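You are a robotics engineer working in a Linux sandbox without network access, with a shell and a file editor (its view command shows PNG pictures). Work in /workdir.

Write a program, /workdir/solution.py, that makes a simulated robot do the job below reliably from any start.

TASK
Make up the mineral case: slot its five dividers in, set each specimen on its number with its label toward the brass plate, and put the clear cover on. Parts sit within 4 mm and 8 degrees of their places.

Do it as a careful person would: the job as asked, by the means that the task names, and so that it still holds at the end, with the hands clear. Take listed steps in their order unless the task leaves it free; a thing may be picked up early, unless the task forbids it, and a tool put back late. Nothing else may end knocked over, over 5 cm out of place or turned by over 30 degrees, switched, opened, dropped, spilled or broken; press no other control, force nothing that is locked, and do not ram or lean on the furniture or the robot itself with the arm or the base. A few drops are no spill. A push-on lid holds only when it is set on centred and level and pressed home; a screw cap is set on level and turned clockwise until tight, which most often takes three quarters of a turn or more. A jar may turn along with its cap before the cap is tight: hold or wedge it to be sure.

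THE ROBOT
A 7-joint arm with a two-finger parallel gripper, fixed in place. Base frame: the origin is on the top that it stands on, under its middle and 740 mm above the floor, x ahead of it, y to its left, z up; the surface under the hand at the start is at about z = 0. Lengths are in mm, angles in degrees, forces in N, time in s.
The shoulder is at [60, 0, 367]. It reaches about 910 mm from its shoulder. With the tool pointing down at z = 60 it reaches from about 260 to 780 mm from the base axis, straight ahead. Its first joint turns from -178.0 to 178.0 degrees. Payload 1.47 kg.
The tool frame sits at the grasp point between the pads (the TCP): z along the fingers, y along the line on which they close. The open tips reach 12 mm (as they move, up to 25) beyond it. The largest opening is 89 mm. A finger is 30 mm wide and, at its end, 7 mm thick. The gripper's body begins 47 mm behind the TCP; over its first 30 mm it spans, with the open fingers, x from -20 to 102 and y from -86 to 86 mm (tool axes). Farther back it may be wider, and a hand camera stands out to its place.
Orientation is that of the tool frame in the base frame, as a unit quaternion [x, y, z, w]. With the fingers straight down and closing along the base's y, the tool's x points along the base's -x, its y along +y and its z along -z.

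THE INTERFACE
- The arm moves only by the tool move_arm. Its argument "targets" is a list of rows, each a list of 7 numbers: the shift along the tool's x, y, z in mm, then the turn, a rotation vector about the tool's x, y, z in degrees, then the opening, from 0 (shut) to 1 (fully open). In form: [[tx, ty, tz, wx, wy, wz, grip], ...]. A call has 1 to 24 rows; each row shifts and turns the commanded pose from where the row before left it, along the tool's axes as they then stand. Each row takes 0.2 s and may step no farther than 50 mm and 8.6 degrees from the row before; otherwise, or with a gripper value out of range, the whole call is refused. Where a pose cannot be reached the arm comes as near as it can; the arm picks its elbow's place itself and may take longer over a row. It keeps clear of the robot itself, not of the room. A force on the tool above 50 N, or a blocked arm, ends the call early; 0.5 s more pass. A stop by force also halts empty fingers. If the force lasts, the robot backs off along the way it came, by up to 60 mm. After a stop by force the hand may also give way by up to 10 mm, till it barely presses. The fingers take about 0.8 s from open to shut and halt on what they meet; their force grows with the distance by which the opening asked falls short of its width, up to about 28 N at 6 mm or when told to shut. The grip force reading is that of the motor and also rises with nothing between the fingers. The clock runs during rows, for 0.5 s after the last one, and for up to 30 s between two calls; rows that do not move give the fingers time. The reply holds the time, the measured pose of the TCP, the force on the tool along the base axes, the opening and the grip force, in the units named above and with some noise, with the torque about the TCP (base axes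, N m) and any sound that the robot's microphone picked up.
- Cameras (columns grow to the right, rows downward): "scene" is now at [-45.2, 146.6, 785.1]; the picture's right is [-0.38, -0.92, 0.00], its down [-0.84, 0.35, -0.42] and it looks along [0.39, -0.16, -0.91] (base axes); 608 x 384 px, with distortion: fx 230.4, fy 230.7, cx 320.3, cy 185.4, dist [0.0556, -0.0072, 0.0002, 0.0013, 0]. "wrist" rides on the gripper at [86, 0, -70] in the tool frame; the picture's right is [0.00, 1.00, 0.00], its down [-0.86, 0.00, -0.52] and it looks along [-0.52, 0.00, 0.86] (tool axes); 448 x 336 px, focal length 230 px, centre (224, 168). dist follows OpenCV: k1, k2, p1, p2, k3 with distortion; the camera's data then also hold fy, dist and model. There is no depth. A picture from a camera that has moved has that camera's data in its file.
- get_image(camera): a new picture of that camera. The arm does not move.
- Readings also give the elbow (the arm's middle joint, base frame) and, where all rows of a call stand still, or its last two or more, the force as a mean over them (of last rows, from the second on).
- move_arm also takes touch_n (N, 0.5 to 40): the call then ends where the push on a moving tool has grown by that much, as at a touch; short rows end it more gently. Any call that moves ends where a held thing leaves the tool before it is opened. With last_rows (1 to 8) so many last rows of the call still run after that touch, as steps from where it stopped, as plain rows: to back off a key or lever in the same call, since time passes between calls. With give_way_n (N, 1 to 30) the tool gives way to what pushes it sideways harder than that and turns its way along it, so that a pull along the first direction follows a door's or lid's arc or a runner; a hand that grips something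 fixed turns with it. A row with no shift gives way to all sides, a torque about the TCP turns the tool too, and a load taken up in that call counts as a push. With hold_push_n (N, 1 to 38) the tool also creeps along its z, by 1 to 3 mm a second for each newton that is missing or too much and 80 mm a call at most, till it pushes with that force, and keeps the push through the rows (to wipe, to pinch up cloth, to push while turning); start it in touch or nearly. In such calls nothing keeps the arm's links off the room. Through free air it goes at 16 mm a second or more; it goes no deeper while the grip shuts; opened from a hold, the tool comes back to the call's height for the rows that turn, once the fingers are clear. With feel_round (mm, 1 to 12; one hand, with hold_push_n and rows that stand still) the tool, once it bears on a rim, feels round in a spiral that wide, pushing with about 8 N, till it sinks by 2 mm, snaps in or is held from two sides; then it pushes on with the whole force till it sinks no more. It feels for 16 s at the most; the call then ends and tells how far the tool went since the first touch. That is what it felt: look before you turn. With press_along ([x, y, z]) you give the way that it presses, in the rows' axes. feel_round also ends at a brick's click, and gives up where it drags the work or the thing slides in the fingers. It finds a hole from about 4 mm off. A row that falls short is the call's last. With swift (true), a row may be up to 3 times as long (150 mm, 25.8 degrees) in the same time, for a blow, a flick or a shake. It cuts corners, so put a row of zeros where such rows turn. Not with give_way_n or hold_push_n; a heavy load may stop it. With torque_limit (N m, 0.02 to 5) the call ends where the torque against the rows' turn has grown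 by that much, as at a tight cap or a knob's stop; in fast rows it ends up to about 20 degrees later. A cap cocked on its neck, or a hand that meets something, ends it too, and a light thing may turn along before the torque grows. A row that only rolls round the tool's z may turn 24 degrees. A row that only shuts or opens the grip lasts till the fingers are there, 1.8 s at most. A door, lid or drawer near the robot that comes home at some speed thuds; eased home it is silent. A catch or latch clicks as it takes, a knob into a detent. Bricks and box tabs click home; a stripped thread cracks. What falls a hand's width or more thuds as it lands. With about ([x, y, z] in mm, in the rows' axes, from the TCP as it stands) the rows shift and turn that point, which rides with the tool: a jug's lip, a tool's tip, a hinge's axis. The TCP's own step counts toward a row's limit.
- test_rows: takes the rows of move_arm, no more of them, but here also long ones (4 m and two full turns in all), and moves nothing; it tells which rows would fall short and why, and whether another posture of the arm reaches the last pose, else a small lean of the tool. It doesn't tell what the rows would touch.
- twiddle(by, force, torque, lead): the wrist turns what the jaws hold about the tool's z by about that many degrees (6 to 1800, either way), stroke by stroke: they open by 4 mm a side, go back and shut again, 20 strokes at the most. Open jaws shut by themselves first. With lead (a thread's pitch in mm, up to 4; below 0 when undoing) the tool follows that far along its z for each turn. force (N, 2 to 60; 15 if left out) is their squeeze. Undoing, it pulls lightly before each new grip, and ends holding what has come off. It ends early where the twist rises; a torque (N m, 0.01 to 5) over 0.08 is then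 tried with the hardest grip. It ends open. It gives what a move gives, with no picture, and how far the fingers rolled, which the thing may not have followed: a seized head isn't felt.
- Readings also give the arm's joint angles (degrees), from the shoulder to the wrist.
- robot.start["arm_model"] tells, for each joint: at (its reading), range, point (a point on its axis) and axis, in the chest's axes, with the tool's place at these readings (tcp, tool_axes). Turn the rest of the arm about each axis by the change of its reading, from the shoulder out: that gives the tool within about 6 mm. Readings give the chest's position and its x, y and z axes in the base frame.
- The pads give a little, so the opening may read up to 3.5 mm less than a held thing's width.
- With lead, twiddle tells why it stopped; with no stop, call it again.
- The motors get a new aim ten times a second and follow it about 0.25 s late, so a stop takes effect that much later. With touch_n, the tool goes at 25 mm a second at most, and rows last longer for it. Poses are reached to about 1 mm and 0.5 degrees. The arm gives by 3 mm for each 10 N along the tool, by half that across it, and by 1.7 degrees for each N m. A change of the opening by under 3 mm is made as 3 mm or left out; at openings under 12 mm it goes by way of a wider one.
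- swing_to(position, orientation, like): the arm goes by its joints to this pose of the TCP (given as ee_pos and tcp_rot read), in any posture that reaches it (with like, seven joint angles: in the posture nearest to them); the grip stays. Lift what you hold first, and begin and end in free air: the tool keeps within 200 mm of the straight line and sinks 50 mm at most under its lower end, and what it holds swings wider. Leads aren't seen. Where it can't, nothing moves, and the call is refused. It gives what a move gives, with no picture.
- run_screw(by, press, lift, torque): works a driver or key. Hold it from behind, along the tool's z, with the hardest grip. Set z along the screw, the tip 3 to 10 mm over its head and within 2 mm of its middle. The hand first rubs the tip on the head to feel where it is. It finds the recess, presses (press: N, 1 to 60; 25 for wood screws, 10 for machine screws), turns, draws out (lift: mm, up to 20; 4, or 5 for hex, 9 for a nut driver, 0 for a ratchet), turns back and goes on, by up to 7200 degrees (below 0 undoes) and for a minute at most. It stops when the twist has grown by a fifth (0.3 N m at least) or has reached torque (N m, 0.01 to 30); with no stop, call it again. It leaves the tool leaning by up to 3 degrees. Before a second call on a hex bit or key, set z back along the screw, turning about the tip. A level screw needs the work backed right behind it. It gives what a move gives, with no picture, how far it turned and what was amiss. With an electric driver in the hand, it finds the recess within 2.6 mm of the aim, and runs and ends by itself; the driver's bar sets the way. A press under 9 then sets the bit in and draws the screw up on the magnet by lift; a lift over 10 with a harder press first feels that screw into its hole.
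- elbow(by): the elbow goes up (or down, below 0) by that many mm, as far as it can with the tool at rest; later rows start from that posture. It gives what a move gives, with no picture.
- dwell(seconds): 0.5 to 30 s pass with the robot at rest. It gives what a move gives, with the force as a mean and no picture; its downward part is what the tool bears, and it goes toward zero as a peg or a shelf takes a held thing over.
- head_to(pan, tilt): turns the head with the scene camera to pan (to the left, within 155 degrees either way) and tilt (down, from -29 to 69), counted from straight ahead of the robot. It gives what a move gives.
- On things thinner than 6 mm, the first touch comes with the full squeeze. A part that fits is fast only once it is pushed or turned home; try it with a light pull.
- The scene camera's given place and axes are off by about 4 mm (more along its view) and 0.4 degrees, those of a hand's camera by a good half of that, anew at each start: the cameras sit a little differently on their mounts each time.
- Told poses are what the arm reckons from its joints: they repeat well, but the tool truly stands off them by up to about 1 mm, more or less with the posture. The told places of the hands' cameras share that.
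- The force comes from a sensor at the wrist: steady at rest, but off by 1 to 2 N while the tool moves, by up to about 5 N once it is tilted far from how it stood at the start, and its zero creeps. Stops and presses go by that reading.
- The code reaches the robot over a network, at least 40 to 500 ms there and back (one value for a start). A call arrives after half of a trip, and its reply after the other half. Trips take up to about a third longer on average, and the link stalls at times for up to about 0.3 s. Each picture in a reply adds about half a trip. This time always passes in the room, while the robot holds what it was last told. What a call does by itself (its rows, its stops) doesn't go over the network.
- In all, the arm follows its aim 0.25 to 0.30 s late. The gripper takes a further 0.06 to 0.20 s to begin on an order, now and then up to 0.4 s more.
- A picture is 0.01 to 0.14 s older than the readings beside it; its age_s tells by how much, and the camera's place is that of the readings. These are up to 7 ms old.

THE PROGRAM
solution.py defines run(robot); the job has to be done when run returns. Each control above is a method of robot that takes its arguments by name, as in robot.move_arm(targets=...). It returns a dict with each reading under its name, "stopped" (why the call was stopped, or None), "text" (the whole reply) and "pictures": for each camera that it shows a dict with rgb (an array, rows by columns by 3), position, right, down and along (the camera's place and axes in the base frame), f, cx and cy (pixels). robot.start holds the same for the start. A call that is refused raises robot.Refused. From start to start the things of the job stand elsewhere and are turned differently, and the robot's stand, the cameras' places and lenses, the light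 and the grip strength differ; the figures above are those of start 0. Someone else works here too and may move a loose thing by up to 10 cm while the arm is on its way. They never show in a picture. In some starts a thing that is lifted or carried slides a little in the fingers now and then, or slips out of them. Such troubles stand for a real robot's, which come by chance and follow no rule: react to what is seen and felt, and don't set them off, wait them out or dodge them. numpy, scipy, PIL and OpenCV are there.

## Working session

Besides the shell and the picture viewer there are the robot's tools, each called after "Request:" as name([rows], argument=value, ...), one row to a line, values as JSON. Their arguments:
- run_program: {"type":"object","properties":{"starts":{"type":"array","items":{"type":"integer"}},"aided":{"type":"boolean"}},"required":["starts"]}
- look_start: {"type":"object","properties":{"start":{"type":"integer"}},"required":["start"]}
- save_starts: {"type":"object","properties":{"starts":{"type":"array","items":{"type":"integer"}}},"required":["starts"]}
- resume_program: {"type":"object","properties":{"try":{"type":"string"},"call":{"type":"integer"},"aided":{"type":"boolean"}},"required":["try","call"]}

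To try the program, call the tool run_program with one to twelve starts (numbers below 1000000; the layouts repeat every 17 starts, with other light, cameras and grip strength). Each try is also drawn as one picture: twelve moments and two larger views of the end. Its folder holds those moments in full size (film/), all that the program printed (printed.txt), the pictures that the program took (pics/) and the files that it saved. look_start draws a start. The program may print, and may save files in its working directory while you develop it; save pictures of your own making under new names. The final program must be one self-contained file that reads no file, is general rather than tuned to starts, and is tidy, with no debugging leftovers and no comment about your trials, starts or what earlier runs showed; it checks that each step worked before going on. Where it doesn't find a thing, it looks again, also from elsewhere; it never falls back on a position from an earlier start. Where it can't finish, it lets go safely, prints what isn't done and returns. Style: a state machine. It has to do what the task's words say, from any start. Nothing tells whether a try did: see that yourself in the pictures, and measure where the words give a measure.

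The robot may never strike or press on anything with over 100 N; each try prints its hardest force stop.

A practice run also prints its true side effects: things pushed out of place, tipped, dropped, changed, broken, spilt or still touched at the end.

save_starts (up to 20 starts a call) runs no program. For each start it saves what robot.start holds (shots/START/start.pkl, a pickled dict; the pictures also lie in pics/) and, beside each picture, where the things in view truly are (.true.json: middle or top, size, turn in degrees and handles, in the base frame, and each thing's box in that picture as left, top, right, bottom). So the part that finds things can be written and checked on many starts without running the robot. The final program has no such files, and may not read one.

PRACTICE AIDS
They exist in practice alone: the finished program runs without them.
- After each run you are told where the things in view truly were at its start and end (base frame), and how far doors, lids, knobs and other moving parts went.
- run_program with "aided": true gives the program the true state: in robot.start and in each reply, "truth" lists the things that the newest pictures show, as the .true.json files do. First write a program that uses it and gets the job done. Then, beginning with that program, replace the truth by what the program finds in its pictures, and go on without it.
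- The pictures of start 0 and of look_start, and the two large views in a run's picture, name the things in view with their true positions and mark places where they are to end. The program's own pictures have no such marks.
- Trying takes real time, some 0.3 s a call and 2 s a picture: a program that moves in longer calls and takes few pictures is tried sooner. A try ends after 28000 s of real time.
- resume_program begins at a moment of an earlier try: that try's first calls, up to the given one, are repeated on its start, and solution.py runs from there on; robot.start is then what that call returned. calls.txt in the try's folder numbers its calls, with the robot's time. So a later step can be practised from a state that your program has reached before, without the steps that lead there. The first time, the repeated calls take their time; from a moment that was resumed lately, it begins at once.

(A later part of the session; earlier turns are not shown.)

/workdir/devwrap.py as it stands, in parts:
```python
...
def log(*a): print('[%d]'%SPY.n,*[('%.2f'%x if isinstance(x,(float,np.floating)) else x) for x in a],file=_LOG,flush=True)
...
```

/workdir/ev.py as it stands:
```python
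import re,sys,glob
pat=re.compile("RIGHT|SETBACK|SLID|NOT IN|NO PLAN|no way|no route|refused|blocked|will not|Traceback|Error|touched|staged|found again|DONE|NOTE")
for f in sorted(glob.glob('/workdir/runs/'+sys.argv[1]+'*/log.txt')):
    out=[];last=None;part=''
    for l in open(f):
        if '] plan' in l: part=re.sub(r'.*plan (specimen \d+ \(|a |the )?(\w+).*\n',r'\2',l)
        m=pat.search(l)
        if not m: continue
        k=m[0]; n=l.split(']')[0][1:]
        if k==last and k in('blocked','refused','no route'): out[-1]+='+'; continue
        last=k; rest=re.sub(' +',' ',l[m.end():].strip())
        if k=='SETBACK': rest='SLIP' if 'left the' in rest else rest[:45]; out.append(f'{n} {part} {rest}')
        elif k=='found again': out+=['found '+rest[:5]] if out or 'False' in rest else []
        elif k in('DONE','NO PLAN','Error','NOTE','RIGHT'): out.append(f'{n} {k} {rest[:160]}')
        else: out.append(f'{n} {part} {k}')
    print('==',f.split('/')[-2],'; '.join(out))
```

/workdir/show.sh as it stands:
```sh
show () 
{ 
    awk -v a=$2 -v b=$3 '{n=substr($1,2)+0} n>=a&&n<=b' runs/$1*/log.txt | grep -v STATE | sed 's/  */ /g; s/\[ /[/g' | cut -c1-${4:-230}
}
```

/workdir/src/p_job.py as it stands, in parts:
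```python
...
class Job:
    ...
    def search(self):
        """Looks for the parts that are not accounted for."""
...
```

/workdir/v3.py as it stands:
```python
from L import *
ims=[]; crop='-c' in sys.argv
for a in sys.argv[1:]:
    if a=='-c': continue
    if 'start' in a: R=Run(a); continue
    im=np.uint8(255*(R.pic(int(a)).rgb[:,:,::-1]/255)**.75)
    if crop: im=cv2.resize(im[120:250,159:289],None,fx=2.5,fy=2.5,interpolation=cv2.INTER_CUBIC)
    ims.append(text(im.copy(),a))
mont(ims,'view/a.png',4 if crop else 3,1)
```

Request:
run_program(starts=[139,201,123,126,124,131,168], aided=true)

```text
start 139: the program ran to its end; ended at 632 s after 418 calls; force stops 0; side effects: none; picture: runs/035_start139/film.png
truly, at the start (base frame, mm): mineral case middle [267.0, 138.0, 3.0], turned -101.0 degrees; short divider middle [433.0, 280.0, 3.0], turned -42.0 degrees; short divider middle [445.0, 91.0, 3.0], turned -14.0 degrees; short divider middle [481.0, 157.0, 3.0], turned -26.0 degrees; short divider middle [425.0, -63.0, 3.0], turned -13.0 degrees; long divider middle [367.0, 111.0, 3.0], turned -102.0 degrees; talc specimen middle [323.0, -94.0, 12.0], turned 119.0 degrees; gypsum specimen middle [507.0, 583.0, 12.0], turned 155.0 degrees; fluorite specimen middle [543.0, 292.0, 10.0], turned 113.0 degrees; apatite specimen middle [271.0, 384.0, 12.0], turned -4.0 degrees; feldspar specimen middle [249.0, -57.0, 12.0], turned -116.0 degrees; quartz specimen middle [165.0, 349.0, 13.0], turned -11.0 degrees; topaz specimen middle [349.0, 457.0, 12.0], turned 95.0 degrees; corundum specimen middle [522.0, 217.0, 11.0], turned 19.0 degrees; diamond specimen middle [492.0, 429.0, 10.0], turned 105.0 degrees; case cover middle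 [369.0, -297.0, 26.0], turned -113.0 degrees
truly, at the end (base frame, mm): mineral case middle [267.0, 138.0, 3.0], turned -101.0 degrees; short divider middle [278.0, 160.0, 8.0], turned -11.0 degrees; short divider middle [259.0, 67.0, 8.0], turned -11.0 degrees; short divider middle [268.0, 113.0, 8.0], turned -11.0 degrees; short divider middle [288.0, 207.0, 8.0], turned -11.0 degrees; long divider middle [273.0, 137.0, 8.0], turned -102.0 degrees; talc specimen middle [315.0, 227.0, 18.0], turned -101.0 degrees; gypsum specimen middle [306.0, 179.0, 18.0], turned -101.0 degrees; calcite specimen middle [297.0, 132.0, 16.0], turned -101.0 degrees; fluorite specimen middle [286.0, 85.0, 16.0], turned -101.0 degrees; apatite specimen middle [277.0, 40.0, 18.0], turned -102.0 degrees; feldspar specimen middle [270.0, 235.0, 18.0], turned -102.0 degrees; quartz specimen middle [260.0, 188.0, 19.0], turned -101.0 degrees; topaz specimen middle [250.0, 141.0, 18.0], turned -102.0 degrees; corundum specimen middle [241.0, 95.0, 17.0], turned -102.0 degrees; diamond specimen middle [230.0, 48.0, 16.0], turned -102.0 degrees

start 201: the program ran to its end; ended at 560 s after 385 calls; force stops 0; side effects: none; picture: runs/035_start201/film.png
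truly, at the start (base frame, mm): mineral case middle [211.0, -139.0, 8.0], turned -122.0 degrees; short divider middle [349.0, -11.0, 7.0], turned -23.0 degrees; short divider middle [342.0, -244.0, 7.0], turned -37.0 degrees; short divider middle [356.0, -203.0, 7.0], turned -7.0 degrees; short divider middle [311.0, -300.0, 7.0], turned -27.0 degrees; long divider middle [277.0, -213.0, 7.0], turned -120.0 degrees; talc specimen middle [92.0, -389.0, 17.0], turned 12.0 degrees; gypsum specimen middle [584.0, 180.0, 17.0], turned -128.0 degrees; calcite specimen middle [-106.0, -389.0, 15.0], turned -95.0 degrees; fluorite specimen middle [356.0, 217.0, 15.0], turned -59.0 degrees; apatite specimen middle [450.0, 51.0, 17.0], turned 112.0 degrees; feldspar specimen middle [248.0, -381.0, 17.0], turned 101.0 degrees; quartz specimen middle [289.0, 75.0, 18.0], turned -129.0 degrees; topaz specimen middle [598.0, 4.0, 17.0], turned 4.0 degrees; corundum specimen middle [426.0, -123.0, 16.0], turned -131.0 degrees; diamond specimen middle [454.0, 195.0, 15.0], turned -57.0 degrees
truly, at the end (base frame, mm): mineral case middle [211.0, -139.0, 8.0], turned -122.0 degrees; short divider middle [229.0, -122.0, 13.0], turned -32.0 degrees; short divider middle [254.0, -81.0, 13.0], turned 148.0 degrees; short divider middle [203.0, -162.0, 13.0], turned -32.0 degrees; short divider middle [177.0, -203.0, 13.0], turned -32.0 degrees; long divider middle [216.0, -142.0, 13.0], turned -122.0 degrees; talc specimen middle [288.0, -74.0, 23.0], turned -122.0 degrees; gypsum specimen middle [262.0, -115.0, 23.0], turned -122.0 degrees; calcite specimen middle [236.0, -155.0, 21.0], turned -122.0 degrees; fluorite specimen middle [211.0, -195.0, 21.0], turned -123.0 degrees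; apatite specimen middle [186.0, -236.0, 23.0], turned -122.0 degrees; feldspar specimen middle [247.0, -48.0, 23.0], turned -122.0 degrees; quartz specimen middle [223.0, -89.0, 24.0], turned -122.0 degrees; topaz specimen middle [197.0, -130.0, 23.0], turned -121.0 degrees; corundum specimen middle [170.0, -170.0, 22.0], turned -124.0 degrees; diamond specimen middle [145.0, -211.0, 21.0], turned -121.0 degrees

start 123: the program ran to its end; ended at 791 s after 535 calls; force stops 0; side effects: none; picture: runs/035_start123/film.png
truly, at the start (base frame, mm): mineral case middle [274.0, -149.0, 1.0], turned 176.0 degrees; short divider middle [466.0, -301.0, 1.0], turned -96.0 degrees; short divider middle [321.0, -372.0, 1.0], turned -95.0 degrees; short divider middle [288.0, -371.0, 1.0], turned -82.0 degrees; short divider middle [228.0, -371.0, 1.0], turned -82.0 degrees; long divider middle [307.0, -289.0, 1.0], turned -172.0 degrees; talc specimen middle [44.0, -184.0, 10.0], turned 30.0 degrees; gypsum specimen middle [455.0, -52.0, 10.0], turned 120.0 degrees; calcite specimen middle [-28.0, -260.0, 9.0], turned 58.0 degrees; fluorite specimen middle [633.0, -391.0, 9.0], turned -78.0 degrees; apatite specimen middle [513.0, 24.0, 10.0], turned -169.0 degrees; feldspar specimen middle [-187.0, -204.0, 10.0], turned 165.0 degrees; quartz specimen middle [713.0, -445.0, 11.0], turned 5.0 degrees; topaz specimen middle [530.0, -182.0, 11.0], turned -56.0 degrees; corundum specimen middle [547.0, -351.0, 10.0], turned -28.0 degrees; diamond specimen middle [737.0, -230.0, 9.0], turned -95.0 degrees
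truly, at the end (base frame, mm): mineral case middle [274.0, -149.0, 1.0], turned 176.0 degrees; short divider middle [346.0, -160.0, 7.0], turned -94.0 degrees; short divider middle [298.0, -157.0, 7.0], turned -94.0 degrees; short divider middle [250.0, -154.0, 7.0], turned -93.0 degrees; short divider middle [202.0, -151.0, 7.0], turned 86.0 degrees; long divider middle [274.0, -156.0, 7.0], turned 176.0 degrees; talc specimen middle [369.0, -187.0, 16.0], turned 176.0 degrees; gypsum specimen middle [319.0, -182.0, 16.0], turned 177.0 degrees; calcite specimen middle [272.0, -180.0, 15.0], turned 177.0 degrees; fluorite specimen middle [225.0, -177.0, 15.0], turned 176.0 degrees; apatite specimen middle [177.0, -174.0, 16.0], turned 177.0 degrees; feldspar specimen middle [371.0, -138.0, 16.0], turned 177.0 degrees; quartz specimen middle [323.0, -135.0, 17.0], turned 177.0 degrees; topaz specimen middle [275.0, -132.0, 17.0], turned 177.0 degrees; corundum specimen middle [228.0, -130.0, 16.0], turned 176.0 degrees; diamond specimen middle [181.0, -127.0, 15.0], turned 176.0 degrees

start 126: the program ran to its end; ended at 626 s after 429 calls; force stops 0; side effects: none; picture: runs/035_start126/film.png
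truly, at the start (base frame, mm): mineral case middle [312.0, 36.0, 5.0], turned -145.0 degrees; short divider middle [513.0, -32.0, 5.0], turned -31.0 degrees; short divider middle [471.0, -96.0, 5.0], turned -41.0 degrees; short divider middle [361.0, -197.0, 5.0], turned -55.0 degrees; short divider middle [377.0, -144.0, 5.0], turned -67.0 degrees; long divider middle [489.0, 41.0, 5.0], turned -133.0 degrees; gypsum specimen middle [579.0, 35.0, 14.0], turned -103.0 degrees; fluorite specimen middle [461.0, 268.0, 13.0], turned -140.0 degrees; apatite specimen middle [637.0, 117.0, 14.0], turned -175.0 degrees; feldspar specimen middle [174.0, -110.0, 14.0], turned -13.0 degrees; quartz specimen middle [483.0, 355.0, 15.0], turned -28.0 degrees; topaz specimen middle [578.0, 269.0, 15.0], turned -74.0 degrees; corundum specimen middle [768.0, -73.0, 14.0], turned -115.0 degrees; diamond specimen middle [736.0, 161.0, 13.0], turned -24.0 degrees; case cover middle [226.0, -321.0, 29.0], turned -140.0 degrees; mineral leaflet middle [577.0, -254.0, 119.0], turned -139.0 degrees
truly, at the end (base frame, mm): mineral case middle [312.0, 35.0, 5.0], turned -145.0 degrees; short divider middle [335.0, 44.0, 11.0], turned -55.0 degrees; short divider middle [295.0, 16.0, 11.0], turned -55.0 degrees; short divider middle [374.0, 71.0, 11.0], turned -55.0 degrees; short divider middle [256.0, -12.0, 11.0], turned -55.0 degrees; long divider middle [315.0, 30.0, 11.0], turned -145.0 degrees; talc specimen middle [407.0, 65.0, 20.0], turned -144.0 degrees; gypsum specimen middle [368.0, 39.0, 20.0], turned -144.0 degrees; calcite specimen middle [329.0, 10.0, 19.0], turned -144.0 degrees; fluorite specimen middle [289.0, -18.0, 19.0], turned -145.0 degrees; apatite specimen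 middle [251.0, -45.0, 20.0], turned -145.0 degrees; feldspar specimen middle [379.0, 104.0, 20.0], turned -145.0 degrees; quartz specimen middle [341.0, 76.0, 21.0], turned -143.0 degrees; topaz specimen middle [301.0, 48.0, 21.0], turned -145.0 degrees; corundum specimen middle [262.0, 21.0, 20.0], turned -145.0 degrees; diamond specimen middle [223.0, -6.0, 19.0], turned -144.0 degrees

start 124: the program ran to its end; ended at 733 s after 484 calls; force stops 0; side effects: none; picture: runs/035_start124/film.png
truly, at the start (base frame, mm): mineral case middle [321.0, -166.0, 8.0], turned -45.0 degrees; short divider middle [433.0, 33.0, 8.0], turned 31.0 degrees; short divider middle [464.0, -17.0, 8.0], turned 31.0 degrees; short divider middle [495.0, -69.0, 8.0], turned 31.0 degrees; short divider middle [527.0, -119.0, 8.0], turned 31.0 degrees; long divider middle [413.0, -84.0, 8.0], turned -59.0 degrees; talc specimen middle [496.0, -501.0, 17.0], turned 147.0 degrees; gypsum specimen middle [214.0, 24.0, 17.0], turned 83.0 degrees; calcite specimen middle [575.0, -191.0, 16.0], turned -18.0 degrees; fluorite specimen middle [381.0, 259.0, 16.0], turned 44.0 degrees; apatite specimen middle [400.0, 65.0, 17.0], turned 128.0 degrees; feldspar specimen middle [377.0, -502.0, 17.0], turned 96.0 degrees; quartz specimen middle [363.0, 156.0, 18.0], turned -60.0 degrees; topaz specimen middle [157.0, -40.0, 18.0], turned -154.0 degrees; corundum specimen middle [297.0, 56.0, 17.0], turned -136.0 degrees; diamond specimen middle [183.0, 108.0, 16.0], turned 80.0 degrees
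truly, at the end (base frame, mm): mineral case middle [321.0, -166.0, 8.0], turned -45.0 degrees; short divider middle [376.0, -212.0, 14.0], turned 45.0 degrees; short divider middle [275.0, -111.0, 14.0], turned 45.0 degrees; short divider middle [308.0, -145.0, 14.0], turned 45.0 degrees; short divider middle [342.0, -179.0, 14.0], turned 45.0 degrees; long divider middle [325.0, -162.0, 14.0], turned -45.0 degrees; talc specimen middle [274.0, -77.0, 23.0], turned -45.0 degrees; gypsum specimen middle [308.0, -110.0, 23.0], turned -46.0 degrees; calcite specimen middle [343.0, -145.0, 22.0], turned -45.0 degrees; fluorite specimen middle [376.0, -177.0, 22.0], turned -45.0 degrees; apatite specimen middle [409.0, -213.0, 23.0], turned -45.0 degrees; feldspar specimen middle [242.0, -112.0, 23.0], turned -46.0 degrees; quartz specimen middle [275.0, -144.0, 24.0], turned -45.0 degrees; topaz specimen middle [309.0, -179.0, 24.0], turned -45.0 degrees; corundum specimen middle [341.0, -212.0, 23.0], turned -45.0 degrees; diamond specimen middle [376.0, -245.0, 22.0], turned -44.0 degrees

start 131: the program ran to its end; ended at 1267 s after 751 calls; force stops 0; side effects: none; picture: runs/035_start131/film.png
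truly, at the start (base frame, mm): mineral case middle [197.0, 220.0, 9.0], turned -82.0 degrees; short divider middle [389.0, 324.0, 8.0], turned 6.0 degrees; short divider middle [386.0, 283.0, 8.0], turned -3.0 degrees; short divider middle [401.0, 228.0, 8.0], turned 6.0 degrees; short divider middle [357.0, 112.0, 8.0], turned -12.0 degrees; long divider middle [302.0, 299.0, 8.0], turned -85.0 degrees; talc specimen middle [409.0, 56.0, 18.0], turned -49.0 degrees; gypsum specimen middle [139.0, 618.0, 18.0], turned 25.0 degrees; calcite specimen middle [324.0, 48.0, 16.0], turned 97.0 degrees; fluorite specimen middle [311.0, 693.0, 16.0], turned 60.0 degrees; apatite specimen middle [203.0, 428.0, 18.0], turned 46.0 degrees; feldspar specimen middle [182.0, -127.0, 18.0], turned -165.0 degrees; quartz specimen middle [41.0, 622.0, 19.0], turned -68.0 degrees; topaz specimen middle [402.0, 593.0, 18.0], turned -147.0 degrees; corundum specimen middle [370.0, 464.0, 17.0], turned -57.0 degrees; diamond specimen middle [288.0, 773.0, 16.0], turned 62.0 degrees
truly, at the end (base frame, mm): mineral case middle [197.0, 221.0, 9.0], turned -82.0 degrees; short divider middle [193.0, 293.0, 14.0], turned 9.0 degrees; short divider middle [200.0, 245.0, 14.0], turned 8.0 degrees; short divider middle [214.0, 150.0, 14.0], turned 8.0 degrees; short divider middle [207.0, 197.0, 14.0], turned 8.0 degrees; long divider middle [204.0, 221.0, 14.0], turned -82.0 degrees; talc specimen middle [214.0, 319.0, 24.0], turned -82.0 degrees; gypsum specimen middle [221.0, 272.0, 24.0], turned -82.0 degrees; calcite specimen middle [228.0, 225.0, 22.0], turned -82.0 degrees; fluorite specimen middle [235.0, 176.0, 22.0], turned -83.0 degrees; apatite specimen middle [242.0,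 130.0, 24.0], turned -82.0 degrees; feldspar specimen middle [166.0, 313.0, 24.0], turned -81.0 degrees; quartz specimen middle [174.0, 266.0, 25.0], turned -82.0 degrees; topaz specimen middle [180.0, 218.0, 24.0], turned -81.0 degrees; corundum specimen middle [187.0, 170.0, 23.0], turned -82.0 degrees; diamond specimen middle [195.0, 122.0, 22.0], turned -81.0 degrees

start 168: the program ran to its end; ended at 686 s after 426 calls; force stops 0; side effects: none; picture: runs/035_start168/film.png
truly, at the start (base frame, mm): mineral case middle [377.0, 165.0, 2.0], turned 161.0 degrees; short divider middle [559.0, -29.0, 2.0], turned -31.0 degrees; short divider middle [593.0, 32.0, 2.0], turned -18.0 degrees; short divider middle [507.0, -76.0, 2.0], turned -60.0 degrees; short divider middle [412.0, -173.0, 2.0], turned -56.0 degrees; long divider middle [442.0, -24.0, 2.0], turned -130.0 degrees; gypsum specimen middle [655.0, 262.0, 11.0], turned -37.0 degrees; calcite specimen middle [307.0, -158.0, 10.0], turned 123.0 degrees; fluorite specimen middle [292.0, -6.0, 10.0], turned -40.0 degrees; apatite specimen middle [621.0, 189.0, 11.0], turned 83.0 degrees; quartz specimen middle [765.0, 335.0, 12.0], turned -33.0 degrees; topaz specimen middle [547.0, 268.0, 12.0], turned -163.0 degrees; corundum specimen middle [646.0, 68.0, 11.0], turned 142.0 degrees; diamond specimen middle [749.0, 185.0, 10.0], turned -89.0 degrees; case cover middle [319.0, -318.0, 26.0], turned 140.0 degrees
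truly, at the end (base frame, mm): mineral case middle [376.0, 165.0, 2.0], turned 161.0 degrees; short divider middle [351.0, 167.0, 8.0], turned 71.0 degrees; short divider middle [306.0, 182.0, 8.0], turned 72.0 degrees; short divider middle [397.0, 152.0, 8.0], turned -108.0 degrees; short divider middle [442.0, 137.0, 8.0], turned 71.0 degrees; long divider middle [374.0, 160.0, 8.0], turned -18.0 degrees; talc specimen middle [458.0, 106.0, 17.0], turned 160.0 degrees; gypsum specimen middle [412.0, 122.0, 17.0], turned 161.0 degrees; calcite specimen middle [367.0, 137.0, 16.0], turned 161.0 degrees; fluorite specimen middle [322.0, 153.0, 16.0], turned 162.0 degrees; apatite specimen middle [274.0, 167.0, 17.0], turned 162.0 degrees; feldspar specimen middle [472.0, 153.0, 17.0], turned 162.0 degrees; quartz specimen middle [428.0, 168.0, 18.0], turned 162.0 degrees; topaz specimen middle [382.0, 182.0, 18.0], turned 162.0 degrees; corundum specimen middle [337.0, 198.0, 17.0], turned 162.0 degrees; diamond specimen middle [291.0, 211.0, 16.0], turned 161.0 degrees
```

```bash
cd /workdir && sed -i "s/{rest\[:160\]}/{rest[:(45 if k=='NOTE' else 18 if k=='RIGHT' else 160)]}/; s/last=k; rest=re.sub(' +',' ',l\[m.end():\].strip())/last=k; rest=re.sub(r'specimen \\\\d+ |array|[()]|np.float64','',re.sub(' +',' ',l[m.end():].strip()))/" ev.py; python3 ev.py 035
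```

```text
== 035_start123 394 cover blocked++++++++++++++++; 477 cover will not; 488 cover staged; 491 cover it is gone [ -2.6 -415.2 120.6]; 507 NOTE stray the cover 1.21 [ -9.1, -405.3, -7.7], 0; 535 DONE ['the cover unseen']
== 035_start124 74 short SLIP; 91 NOTE stray a short divider 1.12 [462.9, -17.8, -0.; 188 long blocked; 277 gypsum staged; 308 topaz SLID; 311 topaz SLID; 318 topaz staged; 318 topaz it does not stand where it was put [ 293.1 -3; 334 NOTE stray topaz 1.27 [ 286.7, -370.7, -0.1], 2, [; 387 corundum SLID; 484 DONE ['the cover unseen']
== 035_start126 109 short blocked++; 305 calcite staged; 337 quartz SLID; 429 DONE ['the cover unseen']
== 035_start131 96 short SLIP; 114 NOTE stray a short divider 1.13 [402.1, 227.8, -2.; 192 long blocked; 253 diamond SLIP; 272 NOTE stray diamond 1.24 [270.4, 760.6, -1.1], 0, [; 294 diamond staged; 354 fluorite it is gone [300.7 687.2 96.1]; 371 NOTE stray fluorite 1.07 [348.3, 762.4, -1.4], 1, ; 424 gypsum SLIP; 441 NOTE stray gypsum 1.15 [213.4, 503.1, -1.2], 0, [ ; 471 feldspar SLIP; 490 NOTE stray feldspar 1.16 [ 189.4, -125.3, -1.7], 1; 558 cover blocked++; 572 cover SLID; 576 cover blocked+; 584 cover SLID; 588 cover blocked+++++++++++; 662 cover will not; 670 cover blocked; 673 cover will not; 680 cover blocked; 683 cover will not; 692 cover blocked; 695 cover will not; 705 cover staged; 705 cover it does not stand where it was put [213.7 557; 721 NOTE stray the cover 0.71 [209.6, 203.5, 5.1], 20,; found True ; 751 DONE ['the cover unseen']
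== 035_start139 238 quartz SLID; 391 cover blocked++; 418 DONE ['feldspar', [-2.9, 0.3, -0.1, 0.6, 0.0, 0.0], 'the cover unseen']
== 035_start168 17  the numbers in the case are not clear [394.4 ; found True ; 338 quartz SLID; 360 talc refused; 425 DONE ['the cover unseen']
== 035_start201 385 DONE ['the cover unseen']
```

```bash
cd /workdir && . ./show.sh; show 035_start123 378 402 190 | grep -v "seat " | sed 's/err None.*//' ; grep "  down" runs/035_start123/log.txt | tail -19 | cut -c1-70 | sed 's/  */ /g; s/down//' | tr '\n' ';'; echo;  grep "  down" runs/035_start131/log.txt | tail -22 | cut -c1-70 | sed 's/  */ /g; s/down//' | tr '\n' ';'; python3 v3.py 035_start123 387 391 397 035_start131 555 561 705
```

```text
[379] case 0.78 241 [-0. 0.1 -0.3 -0. -0. 0.2] far 0.78 [-0. 0.1 -0.3 -0. -0. 0.2] err [0. -0.4 0.4 0.5]
[379] plan the cover (0, 0) -10 21.40 2.27 True
[382] standoff 0.81 36 [-0.7 -0.2 0.2 -0. -0. 0.1] 
[385] between 0.65 32 [0. 0.9 0.1 0. -0. -0.3] 
[386] closed 22.10 21.40 [-0.2 0.8 0.5]
[387] on table 0.81 24 [-0.1 0.7 0.1 0. -0. -0.1] turned 0.82 [-0.1 0.5 0.2 0.2 -0.1 -0.1] 
[389] hold 0.80 24 [-0.1 -0.4 -0.3 0.1 -0.1 0. ] slid 0.81 24 [-0.2 -0.5 -0.3 0.3 -0.1 0. ] gap 22.10 
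[391] hold 0.24 24 [-0.2 -0.3 -0. 0. 0.1 -0.6] slid 0.22 24 [0.2 -0.3 -0.4 0.4 0.9 1.2] gap 22.10 
[391] case 0.72 175 [-0.6 0.1 0.1 -0. 0. -0. ] far 0.72 [-0.6 0.1 0.1 -0. 0. -0. ] err [0.6 -0.5 0.8 0.5]
[393] down [0, 0] [3. -0.8 32.7] [-0.1 0.4 -1.6] 22.10
[394] blocked 
[396] hold 0.24 24 [-0.2 -0.1 0.4 0.3 0.5 -0.4] slid 0.29 23 [0.1 -0.9 0.2 -0.8 1.7 9.3] gap 22.10 
[396] case 0.73 174 [0.2 0. 0.1 -0. 0. -0.1] far 0.73 [0.2 0. 0.1 -0. 0. -0.1] err [0.4 -0.6 0.9 0.4]
[398] down [1.2, 0] [1.5 -0.4 32.9] [-0.2 0.5 -2.2] 22.10
[399] blocked 
[401] hold 0.21 24 [-0. -0.3 -0.7 0.2 1.5 -1.9] slid 0.28 25 [-0.7 -0.4 -0.4 0.7 2. -7.3] gap 22.10 
[401] case 0.72 173 [-0.2 -0.2 0.2 -0. 0. 0. ] far 0.72 [-0.2 -0.2 0.2 -0. 0. 0. ] err [0.6 -0.4 0.9 0.4]
[393]  [0, 0] [ 3. -0.8 32.7] [-0.1 0.4 -1.6] 22.10;[398]  [1.2, 0] [ 1.5 -0.4 32.9] [-0.2 0.5 -2.2] 22.10;[403]  [-1.2, 0] [-0.3 -0. 33.4] [-0.3 0.3 -1.8] 22.10;[408]  [0, 1.1] [-0.2 1.4 33.4] [-0.2 0.4 -1.9] 22.10;[413]  [0, -1.1] [ 0.2 -1.2 32.7] [ 0.1 0.4 -2. ] 22.10;[418]  [2.4, 0] [ 2.4 0.3 32.6] [-0.4 0.5 -1.8] 22.10;[423]  [-2.4, 0] [-2.6 -0.3 33.4] [-0.1 0.5 -1.9] 22.10;[428]  [0, 0] [-0.3 -0.5 33.2] [-0.2 0.4 -2.1] 22.10;[433]  [0, 0] [-0.1 0.2 33.2] [-0.3 0.7 -1.4] 22.10;[438]  [1.4, 1.3] [ 1.2 1.5 33.4] [ 0.2 0.5 -1.9] 22.10;[443]  [-1.4, -1.3] [-0.8 -1.8 32.4] [-0.2 0.7 -2.2] 22.10;[448]  [1.4, -1.3] [ 0.9 -1.6 32.1] [-0.3 0.7 -2.3] 22.10;[453]  [-1.4, 1.3] [-1.2 0.7 33.3] [ 0.2 0.4 -1.9] 22.10;[458]  [3.6, 0] [ 3.9 -0.2 32.3] [-0.1 0.5 -2.3] 22.10;[463]  [-3.6, 0] [-3.8 -0.4 33.2] [-0.1 0.4 -2. ] 22.10;[468]  [0, 2.3] [ 0.7 2.5 33.4] [ 0.3 0.5 -1.9] 22.10;[473]  [0, -2.3] [-0.5 -2.6 31.9] [-0.4 0.4 -2. ] 22.10;[485]  [0, 0] [ 0.2 0.1 -0.1] [ 0. 0.2 -2.1] 22.10;[528]  [0, 0] [ 0.5 -0.5 -0.7] [ 0.1 0.1 -2.1] 22.10;
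[557]  [0, 0] [-0.8 0.4 9.5] [-2. 0.5 -2.1] 22.10;[563]  [1.2, 0] [ 0.3 -1.5 12.4] [-1.1 -0.2 -2.2] 22.10;[569]  [-1.2, 0] [0.2 0.7 9.8] [-1. -0.5 -2.5] 22.10;[575]  [0, 1.1] [ 0.5 0.5 17.4] [-1. -0.4 -2.5] 22.10;[581]  [0, -1.1] [-1. 0.8 13.2] [-1.1 0.7 -1.8] 21.40;[587]  [2.4, 0] [-0.2 -2.7 9. ] [-1. -0.5 -2.3] 21.40;[594]  [-2.4, 0] [-0.3 2.7 8.1] [-0.6 -1. -2.6] 21.40;[601]  [0, 0] [-0.9 0.5 7.3] [-0.6 -0.5 -2.7] 21.40;[607]  [0, 0] [-0.6 -0.3 12.9] [-0.6 -1.8 -2.6] 21.40;[613]  [1.4, 1.3] [ 1.1 -0.9 15.1] [-0.2 0.1 -2.9] 21.40;[619]  [-1.4, -1.3] [-1.4 0.7 11.3] [-0.7 -0.3 -2.7] 21.40;[626]  [1.4, -1.3] [-1.7 -1.4 9.1] [-0.8 -0.1 -2.9] 21.40;[632]  [-1.4, 1.3] [ 0.5 1.6 12.6] [-0.7 -1. -1.8] 21.40;[639]  [3.6, 0] [-0.6 -3.8 7.9] [-0.5 -0.5 -2.7] 21.40;[646]  [-3.6, 0] [-0.8 4.3 6.4] [-0.8 -0.5 -3. ] 21.40;[652]  [0, 2.3] [ 1.5 -0.7 11.3] [-0.4 -1.3 -1.4] 22.10;[658]  [0, -2.3] [-1.8 -0.2 10.7] [-0.5 -0.6 -2.5] 21.40;[669]  [0, 0] [ 0.9 -0.3 7.4] [-1. -0.2 -2. ] 21.40;[679]  [0, 0] [ 1.6 -0.6 7.1] [-0.8 -0.6 -2.5] 21.40;[691]  [0, 0] [-0.2 0.3 6.5] [-0.7 -0.2 -2.7] 21.40;[702]  [0, 0] [-0.1 -0.2 2.3] [-0.8 -0.5 -1.2] 21.40;[744]  [0, 0] [-0. -0.2 1. ] [-1.1 -0.6 -3. ] 22.10;Traceback (most recent call last):
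  File "/workdir/v3.py", line 6, in <module>
    im=np.uint8(255*(R.pic(int(a)).rgb[:,:,::-1]/255)**.75)
                     ~~~~~^^^^^^^^
  File "/workdir/L.py", line 37, in pic
    def pic(s,n): return Picture(s.rec[n][2]['pictures']['wrist'],s.mount,s.reading(n)['finger_gap'])
                                 ~~~~~~~~~~~~~~~~~~~~~~~^^^^^^^^^
KeyError: 'wrist'
```

View /workdir/runs/035_start131/film.png

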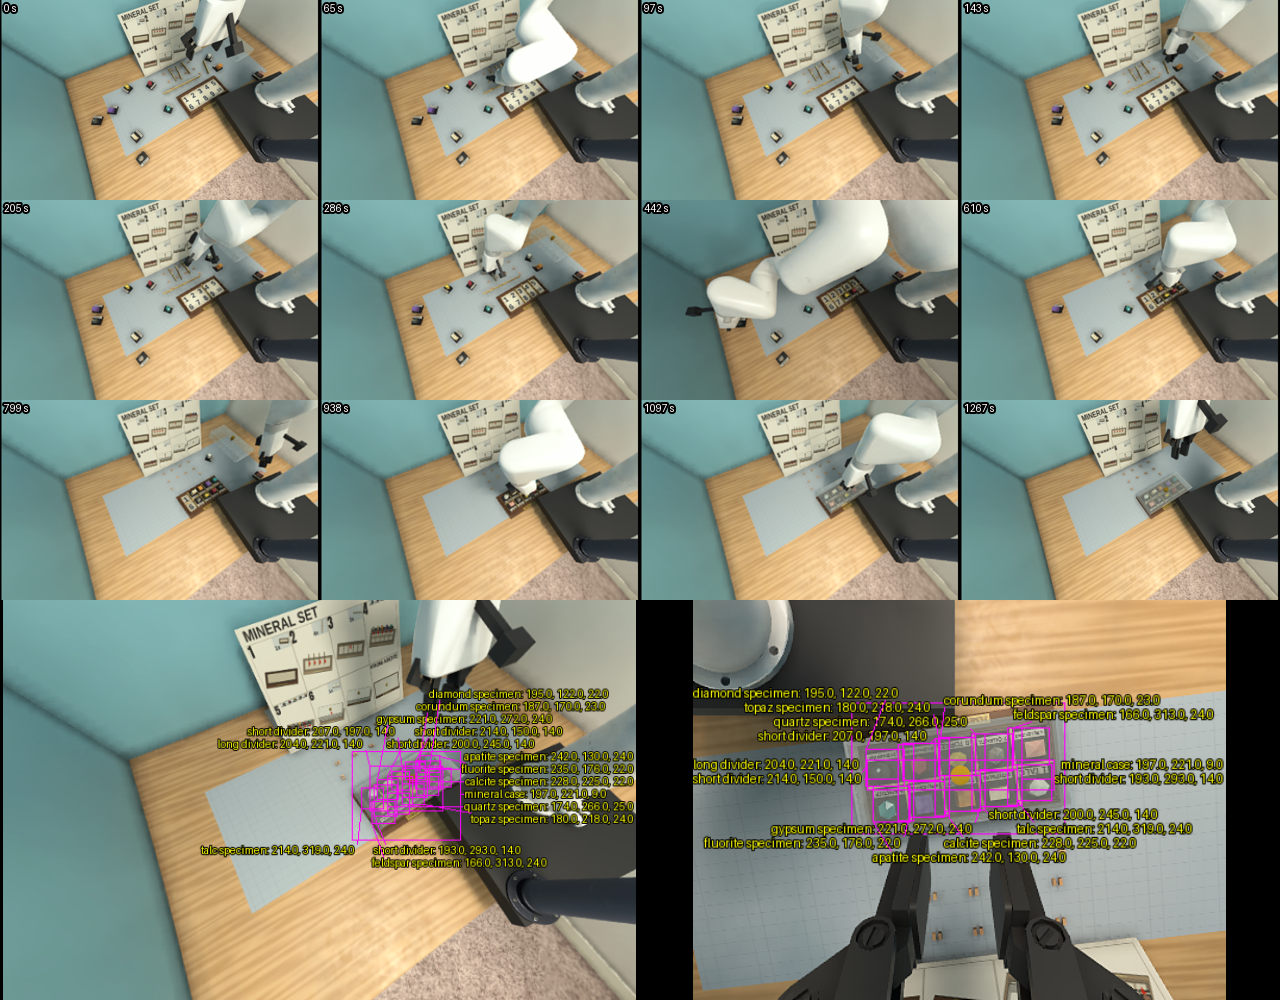

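```bash
cd /workdir && . ./show.sh; show 035_start131 545 600 150 | grep "hold\|plan\|on table" | sed 's/err None.*//' ; sed -n 388,391p runs/035_start123/trace.txt | cut -c1-150;  python3 v3.py 035_start123 389 391 396 035_start131 $(grep "  hold" runs/035_start131/log.txt | awk -F'[][]' '$2>545{print $2}' | sed -n '1p;2p;6p' | tr '\n' ' ')
```

```text
[549] on table 0.47 33 [-1. 3. 0.5 -0. 0. 0. ] turned 0.56 [-3. -0.4 0.3 0.8 -0. 0. ] 
[551] hold 0.63 32 [-1.2 0.1 0.7 0.1 -3.5 -0. ] slid 0.69 30 [-0.8 1.7 3.2 -0.6 0.1 -0. ] gap 22.10 
[554] hold 0.53 32 [0.2 0.5 1.1 0.7 0.7 -0.1] slid 0.59 30 [0.3 0.8 3.1 0.3 1.9 -0.2] gap 22.10 
[560] hold 0.52 32 [-1.5 0.6 0.4 0.1 2.1 0.4] slid 0.59 29 [-1.8 0.6 4.5 -0.3 2.5 0.3] gap 22.10 
[566] hold 0.56 30 [-1.9 0.2 0.4 1. 2.6 0.4] slid 0.61 31 [3.4 0.6 -0.6 0.2 1.6 0.2] gap 22.10 
[572] hold 0.33 31 [-1.2 0.3 0.7 0.9 3.3 -0.3] slid 0.59 28 [-3.1 -0.1 5.4 -0.5 4.9 0.8] gap 22.10 
[578] hold 0.54 27 [0.9 0.6 0.6 0.4 0.2 3.3] slid 0.52 27 [0.5 1. 0.4 -0.1 5.4 3.2] gap 22.10 
[584] hold 0.29 29 [0.4 0.1 -0.1 0.4 1.7 -1.2] slid 0.57 29 [-1.4 -0.8 -5. 1.5 1.3 4.1] gap 21.40 
[590] hold 0.58 30 [-0.5 0.9 -1.3 -0.2 -2.3 0.4] slid 0.59 30 [-0.5 0.8 -1.5 -0.2 -2.5 0.4] gap 21.40 
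[597] hold 0.54 30 [-0.2 0.1 -1.5 -0.1 -2.9 0.4] slid 0.55 30 [-0.2 0.4 -2.1 0.1 -3.1 0.4] gap 21.40 
388 move_arm 618.1 [47.0, -383.4, 124.2] q [-67, 8, -22, 148, -17, 23, -86] F [0.0, 0.1, -2.0] [0.0, -0.02, 0.02] gap 22.1 27.5  
389 get_image taken
390 swing_to 620.6 [278.3, -154.6, 131.6] q [-25, -8, -8, 163, -11, 34, -21] F [1.8, -2.9, -1.7] [-0.13, -0.03, 0.4] gap 22.1 27.5  
391 get_image taken
```

View /workdir/view/a.png

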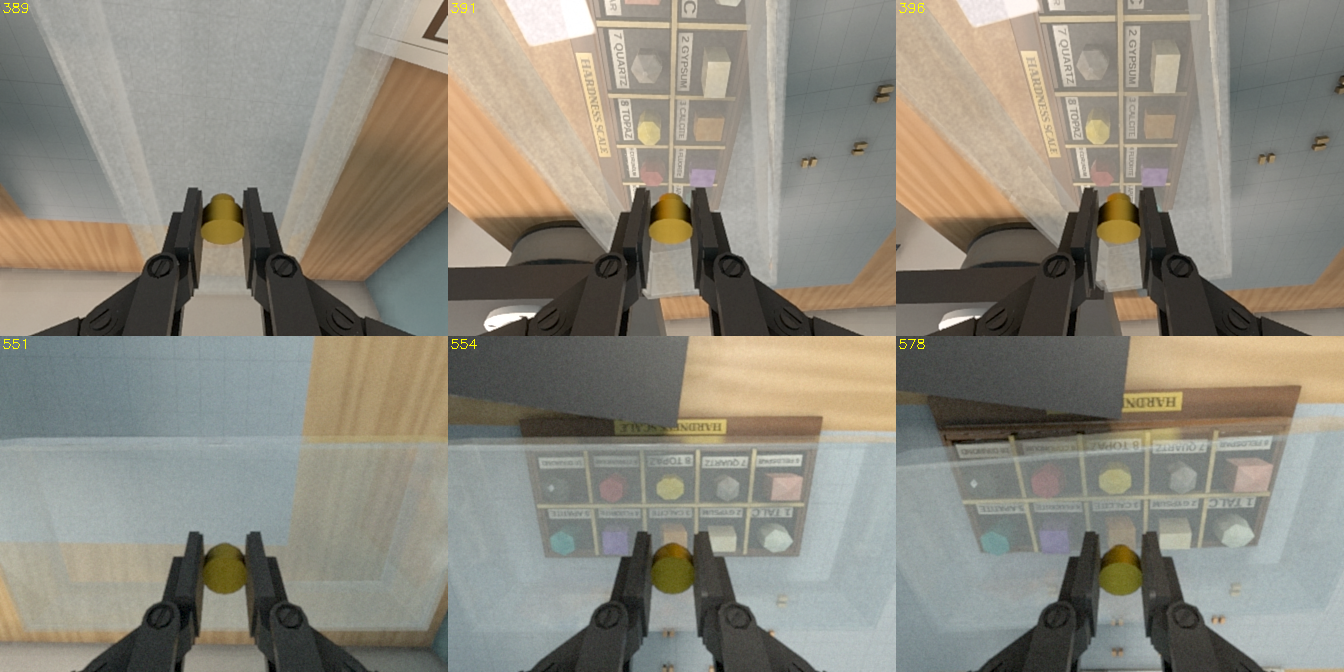

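```bash
cd /workdir && cat > t53.py <<'E'
import re,glob,numpy as np,sys
num=lambda s:[float(x) for x in s.replace(',',' ').split()]
for f in sorted(glob.glob('runs/*/log.txt')):
    if int(f[5:8])<int(sys.argv[1]): continue
    cur=None;out=[]
    for l in open(f):
        if '] plan' in l:
            cur=None
            if 'the cover' in l and 'True' in l:
                m=re.search(r'\(0, 0\), \d+, (-?\d+)|\(0, 0\) (-?\d+)',l); cur=dict(lean=m[1] or m[2],holds=[],down=[]); out.append(cur)
        if cur is None: continue
        b=re.findall(r'\[([^\]]*)\]',l); w=l.split()
        if 'on table' in l: cur['tab']=(w[3],w[4],num(b[2])[:2])
        if '  hold' in l and len(cur['holds'])<2: v=num(b[1]); cur['holds'].append((float(w[2]),v[0],v[1],v[4],v[5]))
        if '  down' in l: cur['down'].append(round(num(b[-2])[2]))
    for c in out:
        if 'tab' in c: print(f[5:8]+f[14:17],re.sub(r"[',\]\[]",'',f"{c['lean']} {c['tab']} {c['holds']} {c['down'][:8]}"))
E
python3 t53.py 27
```

```text
027113 0 (0.84 31 -0.3 -0.3) (0.86 -0.1 0.2 0.4 -0.1) 
027113 0 (0.84 30 -0.1 0.2) (0.87 -0.0 -0.0 0.4 0.1) (0.55 0.4 -0.2 -1.2 -0.7) 12 0
027127 -10 (0.80 25 -0.1 0.3) (0.78 0.4 0.1 -0.1 -0.2) (0.7 -0.3 -0.2 -0.1 -0.2) 0
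027128 0 (0.49 29 1.1 1.5) (0.55 0.4 -0.4 -0.2 0.0) (0.5 0.1 -0.3 0.2 -0.3) 2
027129 0 (0.72 22 0.7 0.9) (0.46 -0.4 -0.3 1.5 -1.7) (0.67 -0.0 0.2 0.0 -0.1) 2
028119 -20 (0.59 33 -0.0 -1.6) (0.74 -0.2 0.4 -0.3 -0.5) (0.73 -0.2 -0.2 0.9 -0.4) 1
028120 10 (0.50 31 -2.9 -0.1) (0.63 -0.8 -0.5 -1.9 -0.2) (0.63 -0.1 -1.7 -0.5 -0.0) 10 4 4
028121 0 (0.74 22 -0.1 -0.3) (0.85 -0.2 -0.2 -0.1 -0.0) (0.67 -0.2 -1.0 -0.5 -0.1) 0
028122 10 (0.55 33 0.7 1.3) (0.64 0.2 -1.5 -0.6 -0.0) (0.63 -0.5 -0.4 -1.3 0.1) 0
028123 10 (0.78 20 -0.8 0.2) (0.83 -0.7 -0.4 0.3 0.2) (0.82 -0.4 -0.6 0.4 -0.1) 0
028125 20 (0.50 30 -0.7 -1.3) (0.6 0.2 0.2 -0.1 0.1) (0.78 0.1 0.8 -0.2 -0.0) 1
028126 -10 (0.81 27 0.1 1.1) (0.81 0.2 -0.3 0.1 0.2) (0.67 -0.2 -0.2 -0.1 0.2) 0
028132 10 (0.57 32 -0.1 0.5) (0.63 0.7 -0.4 -0.9 0.7) (0.74 0.5 -0.0 -0.4 0.7) 0
028133 20 (0.79 28 0.2 0.4) (0.84 -0.4 -0.3 0.0 -0.1) (0.69 0.1 0.0 -0.7 -0.7) 1
028135 0 (0.58 30 0.6 0.7) (0.67 0.6 0.2 -1.6 0.4) (0.6 0.7 -0.3 0.1 -0.3) 0
030154 -10 (0.72 28 -1.4 1.2) (0.7 0.1 0.1 0.4 -0.0) 
030155 0 (0.77 22 0.5 -1.0) (0.84 0.0 0.2 0.2 -0.1) 
034140 10 (0.77 25 0.1 -0.0) (0.81 0.4 0.0 -0.3 0.4) 
034140 -10 (0.80 26 -0.9 1.2) (0.82 -0.4 -0.4 -0.1 0.1) (0.59 -0.0 -0.3 -0.2 0.1) 0
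034154 10 (0.56 22 -0.7 -0.8) (0.6 -0.9 -0.2 -0.0 0.1) 
034154 10 (0.59 22 -0.2 -0.1) (0.61 0.1 -0.2 -0.1 -0.5) (0.67 0.1 0.2 0.4 -0.3) 1
034155 0 (0.84 22 -1.2 -0.8) (0.9 0.3 -0.2 0.1 -0.0) 
034155 0 (0.73 30 0.2 -0.7) (0.71 0.6 0.0 -1.5 -0.4) (0.76 -0.1 0.3 -1.3 0.3) 0
035123 -10 (0.81 24 -0.1 0.5) (0.8 -0.1 -0.4 -0.1 0.0) (0.24 -0.2 -0.3 0.1 -0.6) 33 33 33 33 33 33 33 33
035123 10 (0.58 33 2.3 0.4) (0.59 0.4 -0.0 -0.1 -0.2) (0.65 -2.5 -0.5 -0.2 -0.1) -1
035124 10 (0.56 32 -3.5 0.7) (0.6 -0.2 -0.0 -0.6 -0.0) (0.66 -0.2 0.3 0.1 0.1) -1
035126 -10 (0.83 26 0.4 1.1) (0.81 0.0 -0.1 -0.0 0.1) (0.66 -0.3 -0.1 -0.3 0.1) 0
035131 10 (0.47 33 -3.0 -0.4) (0.63 -1.2 0.1 -3.5 -0.0) (0.53 0.2 0.5 0.7 -0.1) 10 12 10 17 13 9 8 7
035131 10 (0.46 22 -0.4 -0.5) (0.55 -0.7 -0.3 1.2 0.4) (0.74 -1.4 0.1 0.9 0.0) 1
035139 10 (0.54 31 -3.1 -0.9) (0.56 -0.3 -0.4 -1.5 0.1) (0.52 0.1 0.8 -0.2 0.0) 10 6 10 3
035168 0 (0.61 22 0.2 -0.8) (0.71 -1.0 0.5 0.3 -0.0) (0.62 -0.7 0.6 0.4 -0.1) 1
035201 20 (0.71 34 0.1 -0.8) (0.79 -0.0 0.0 0.2 0.2) (0.75 -0.2 0.2 -0.7 0.2) 1
```

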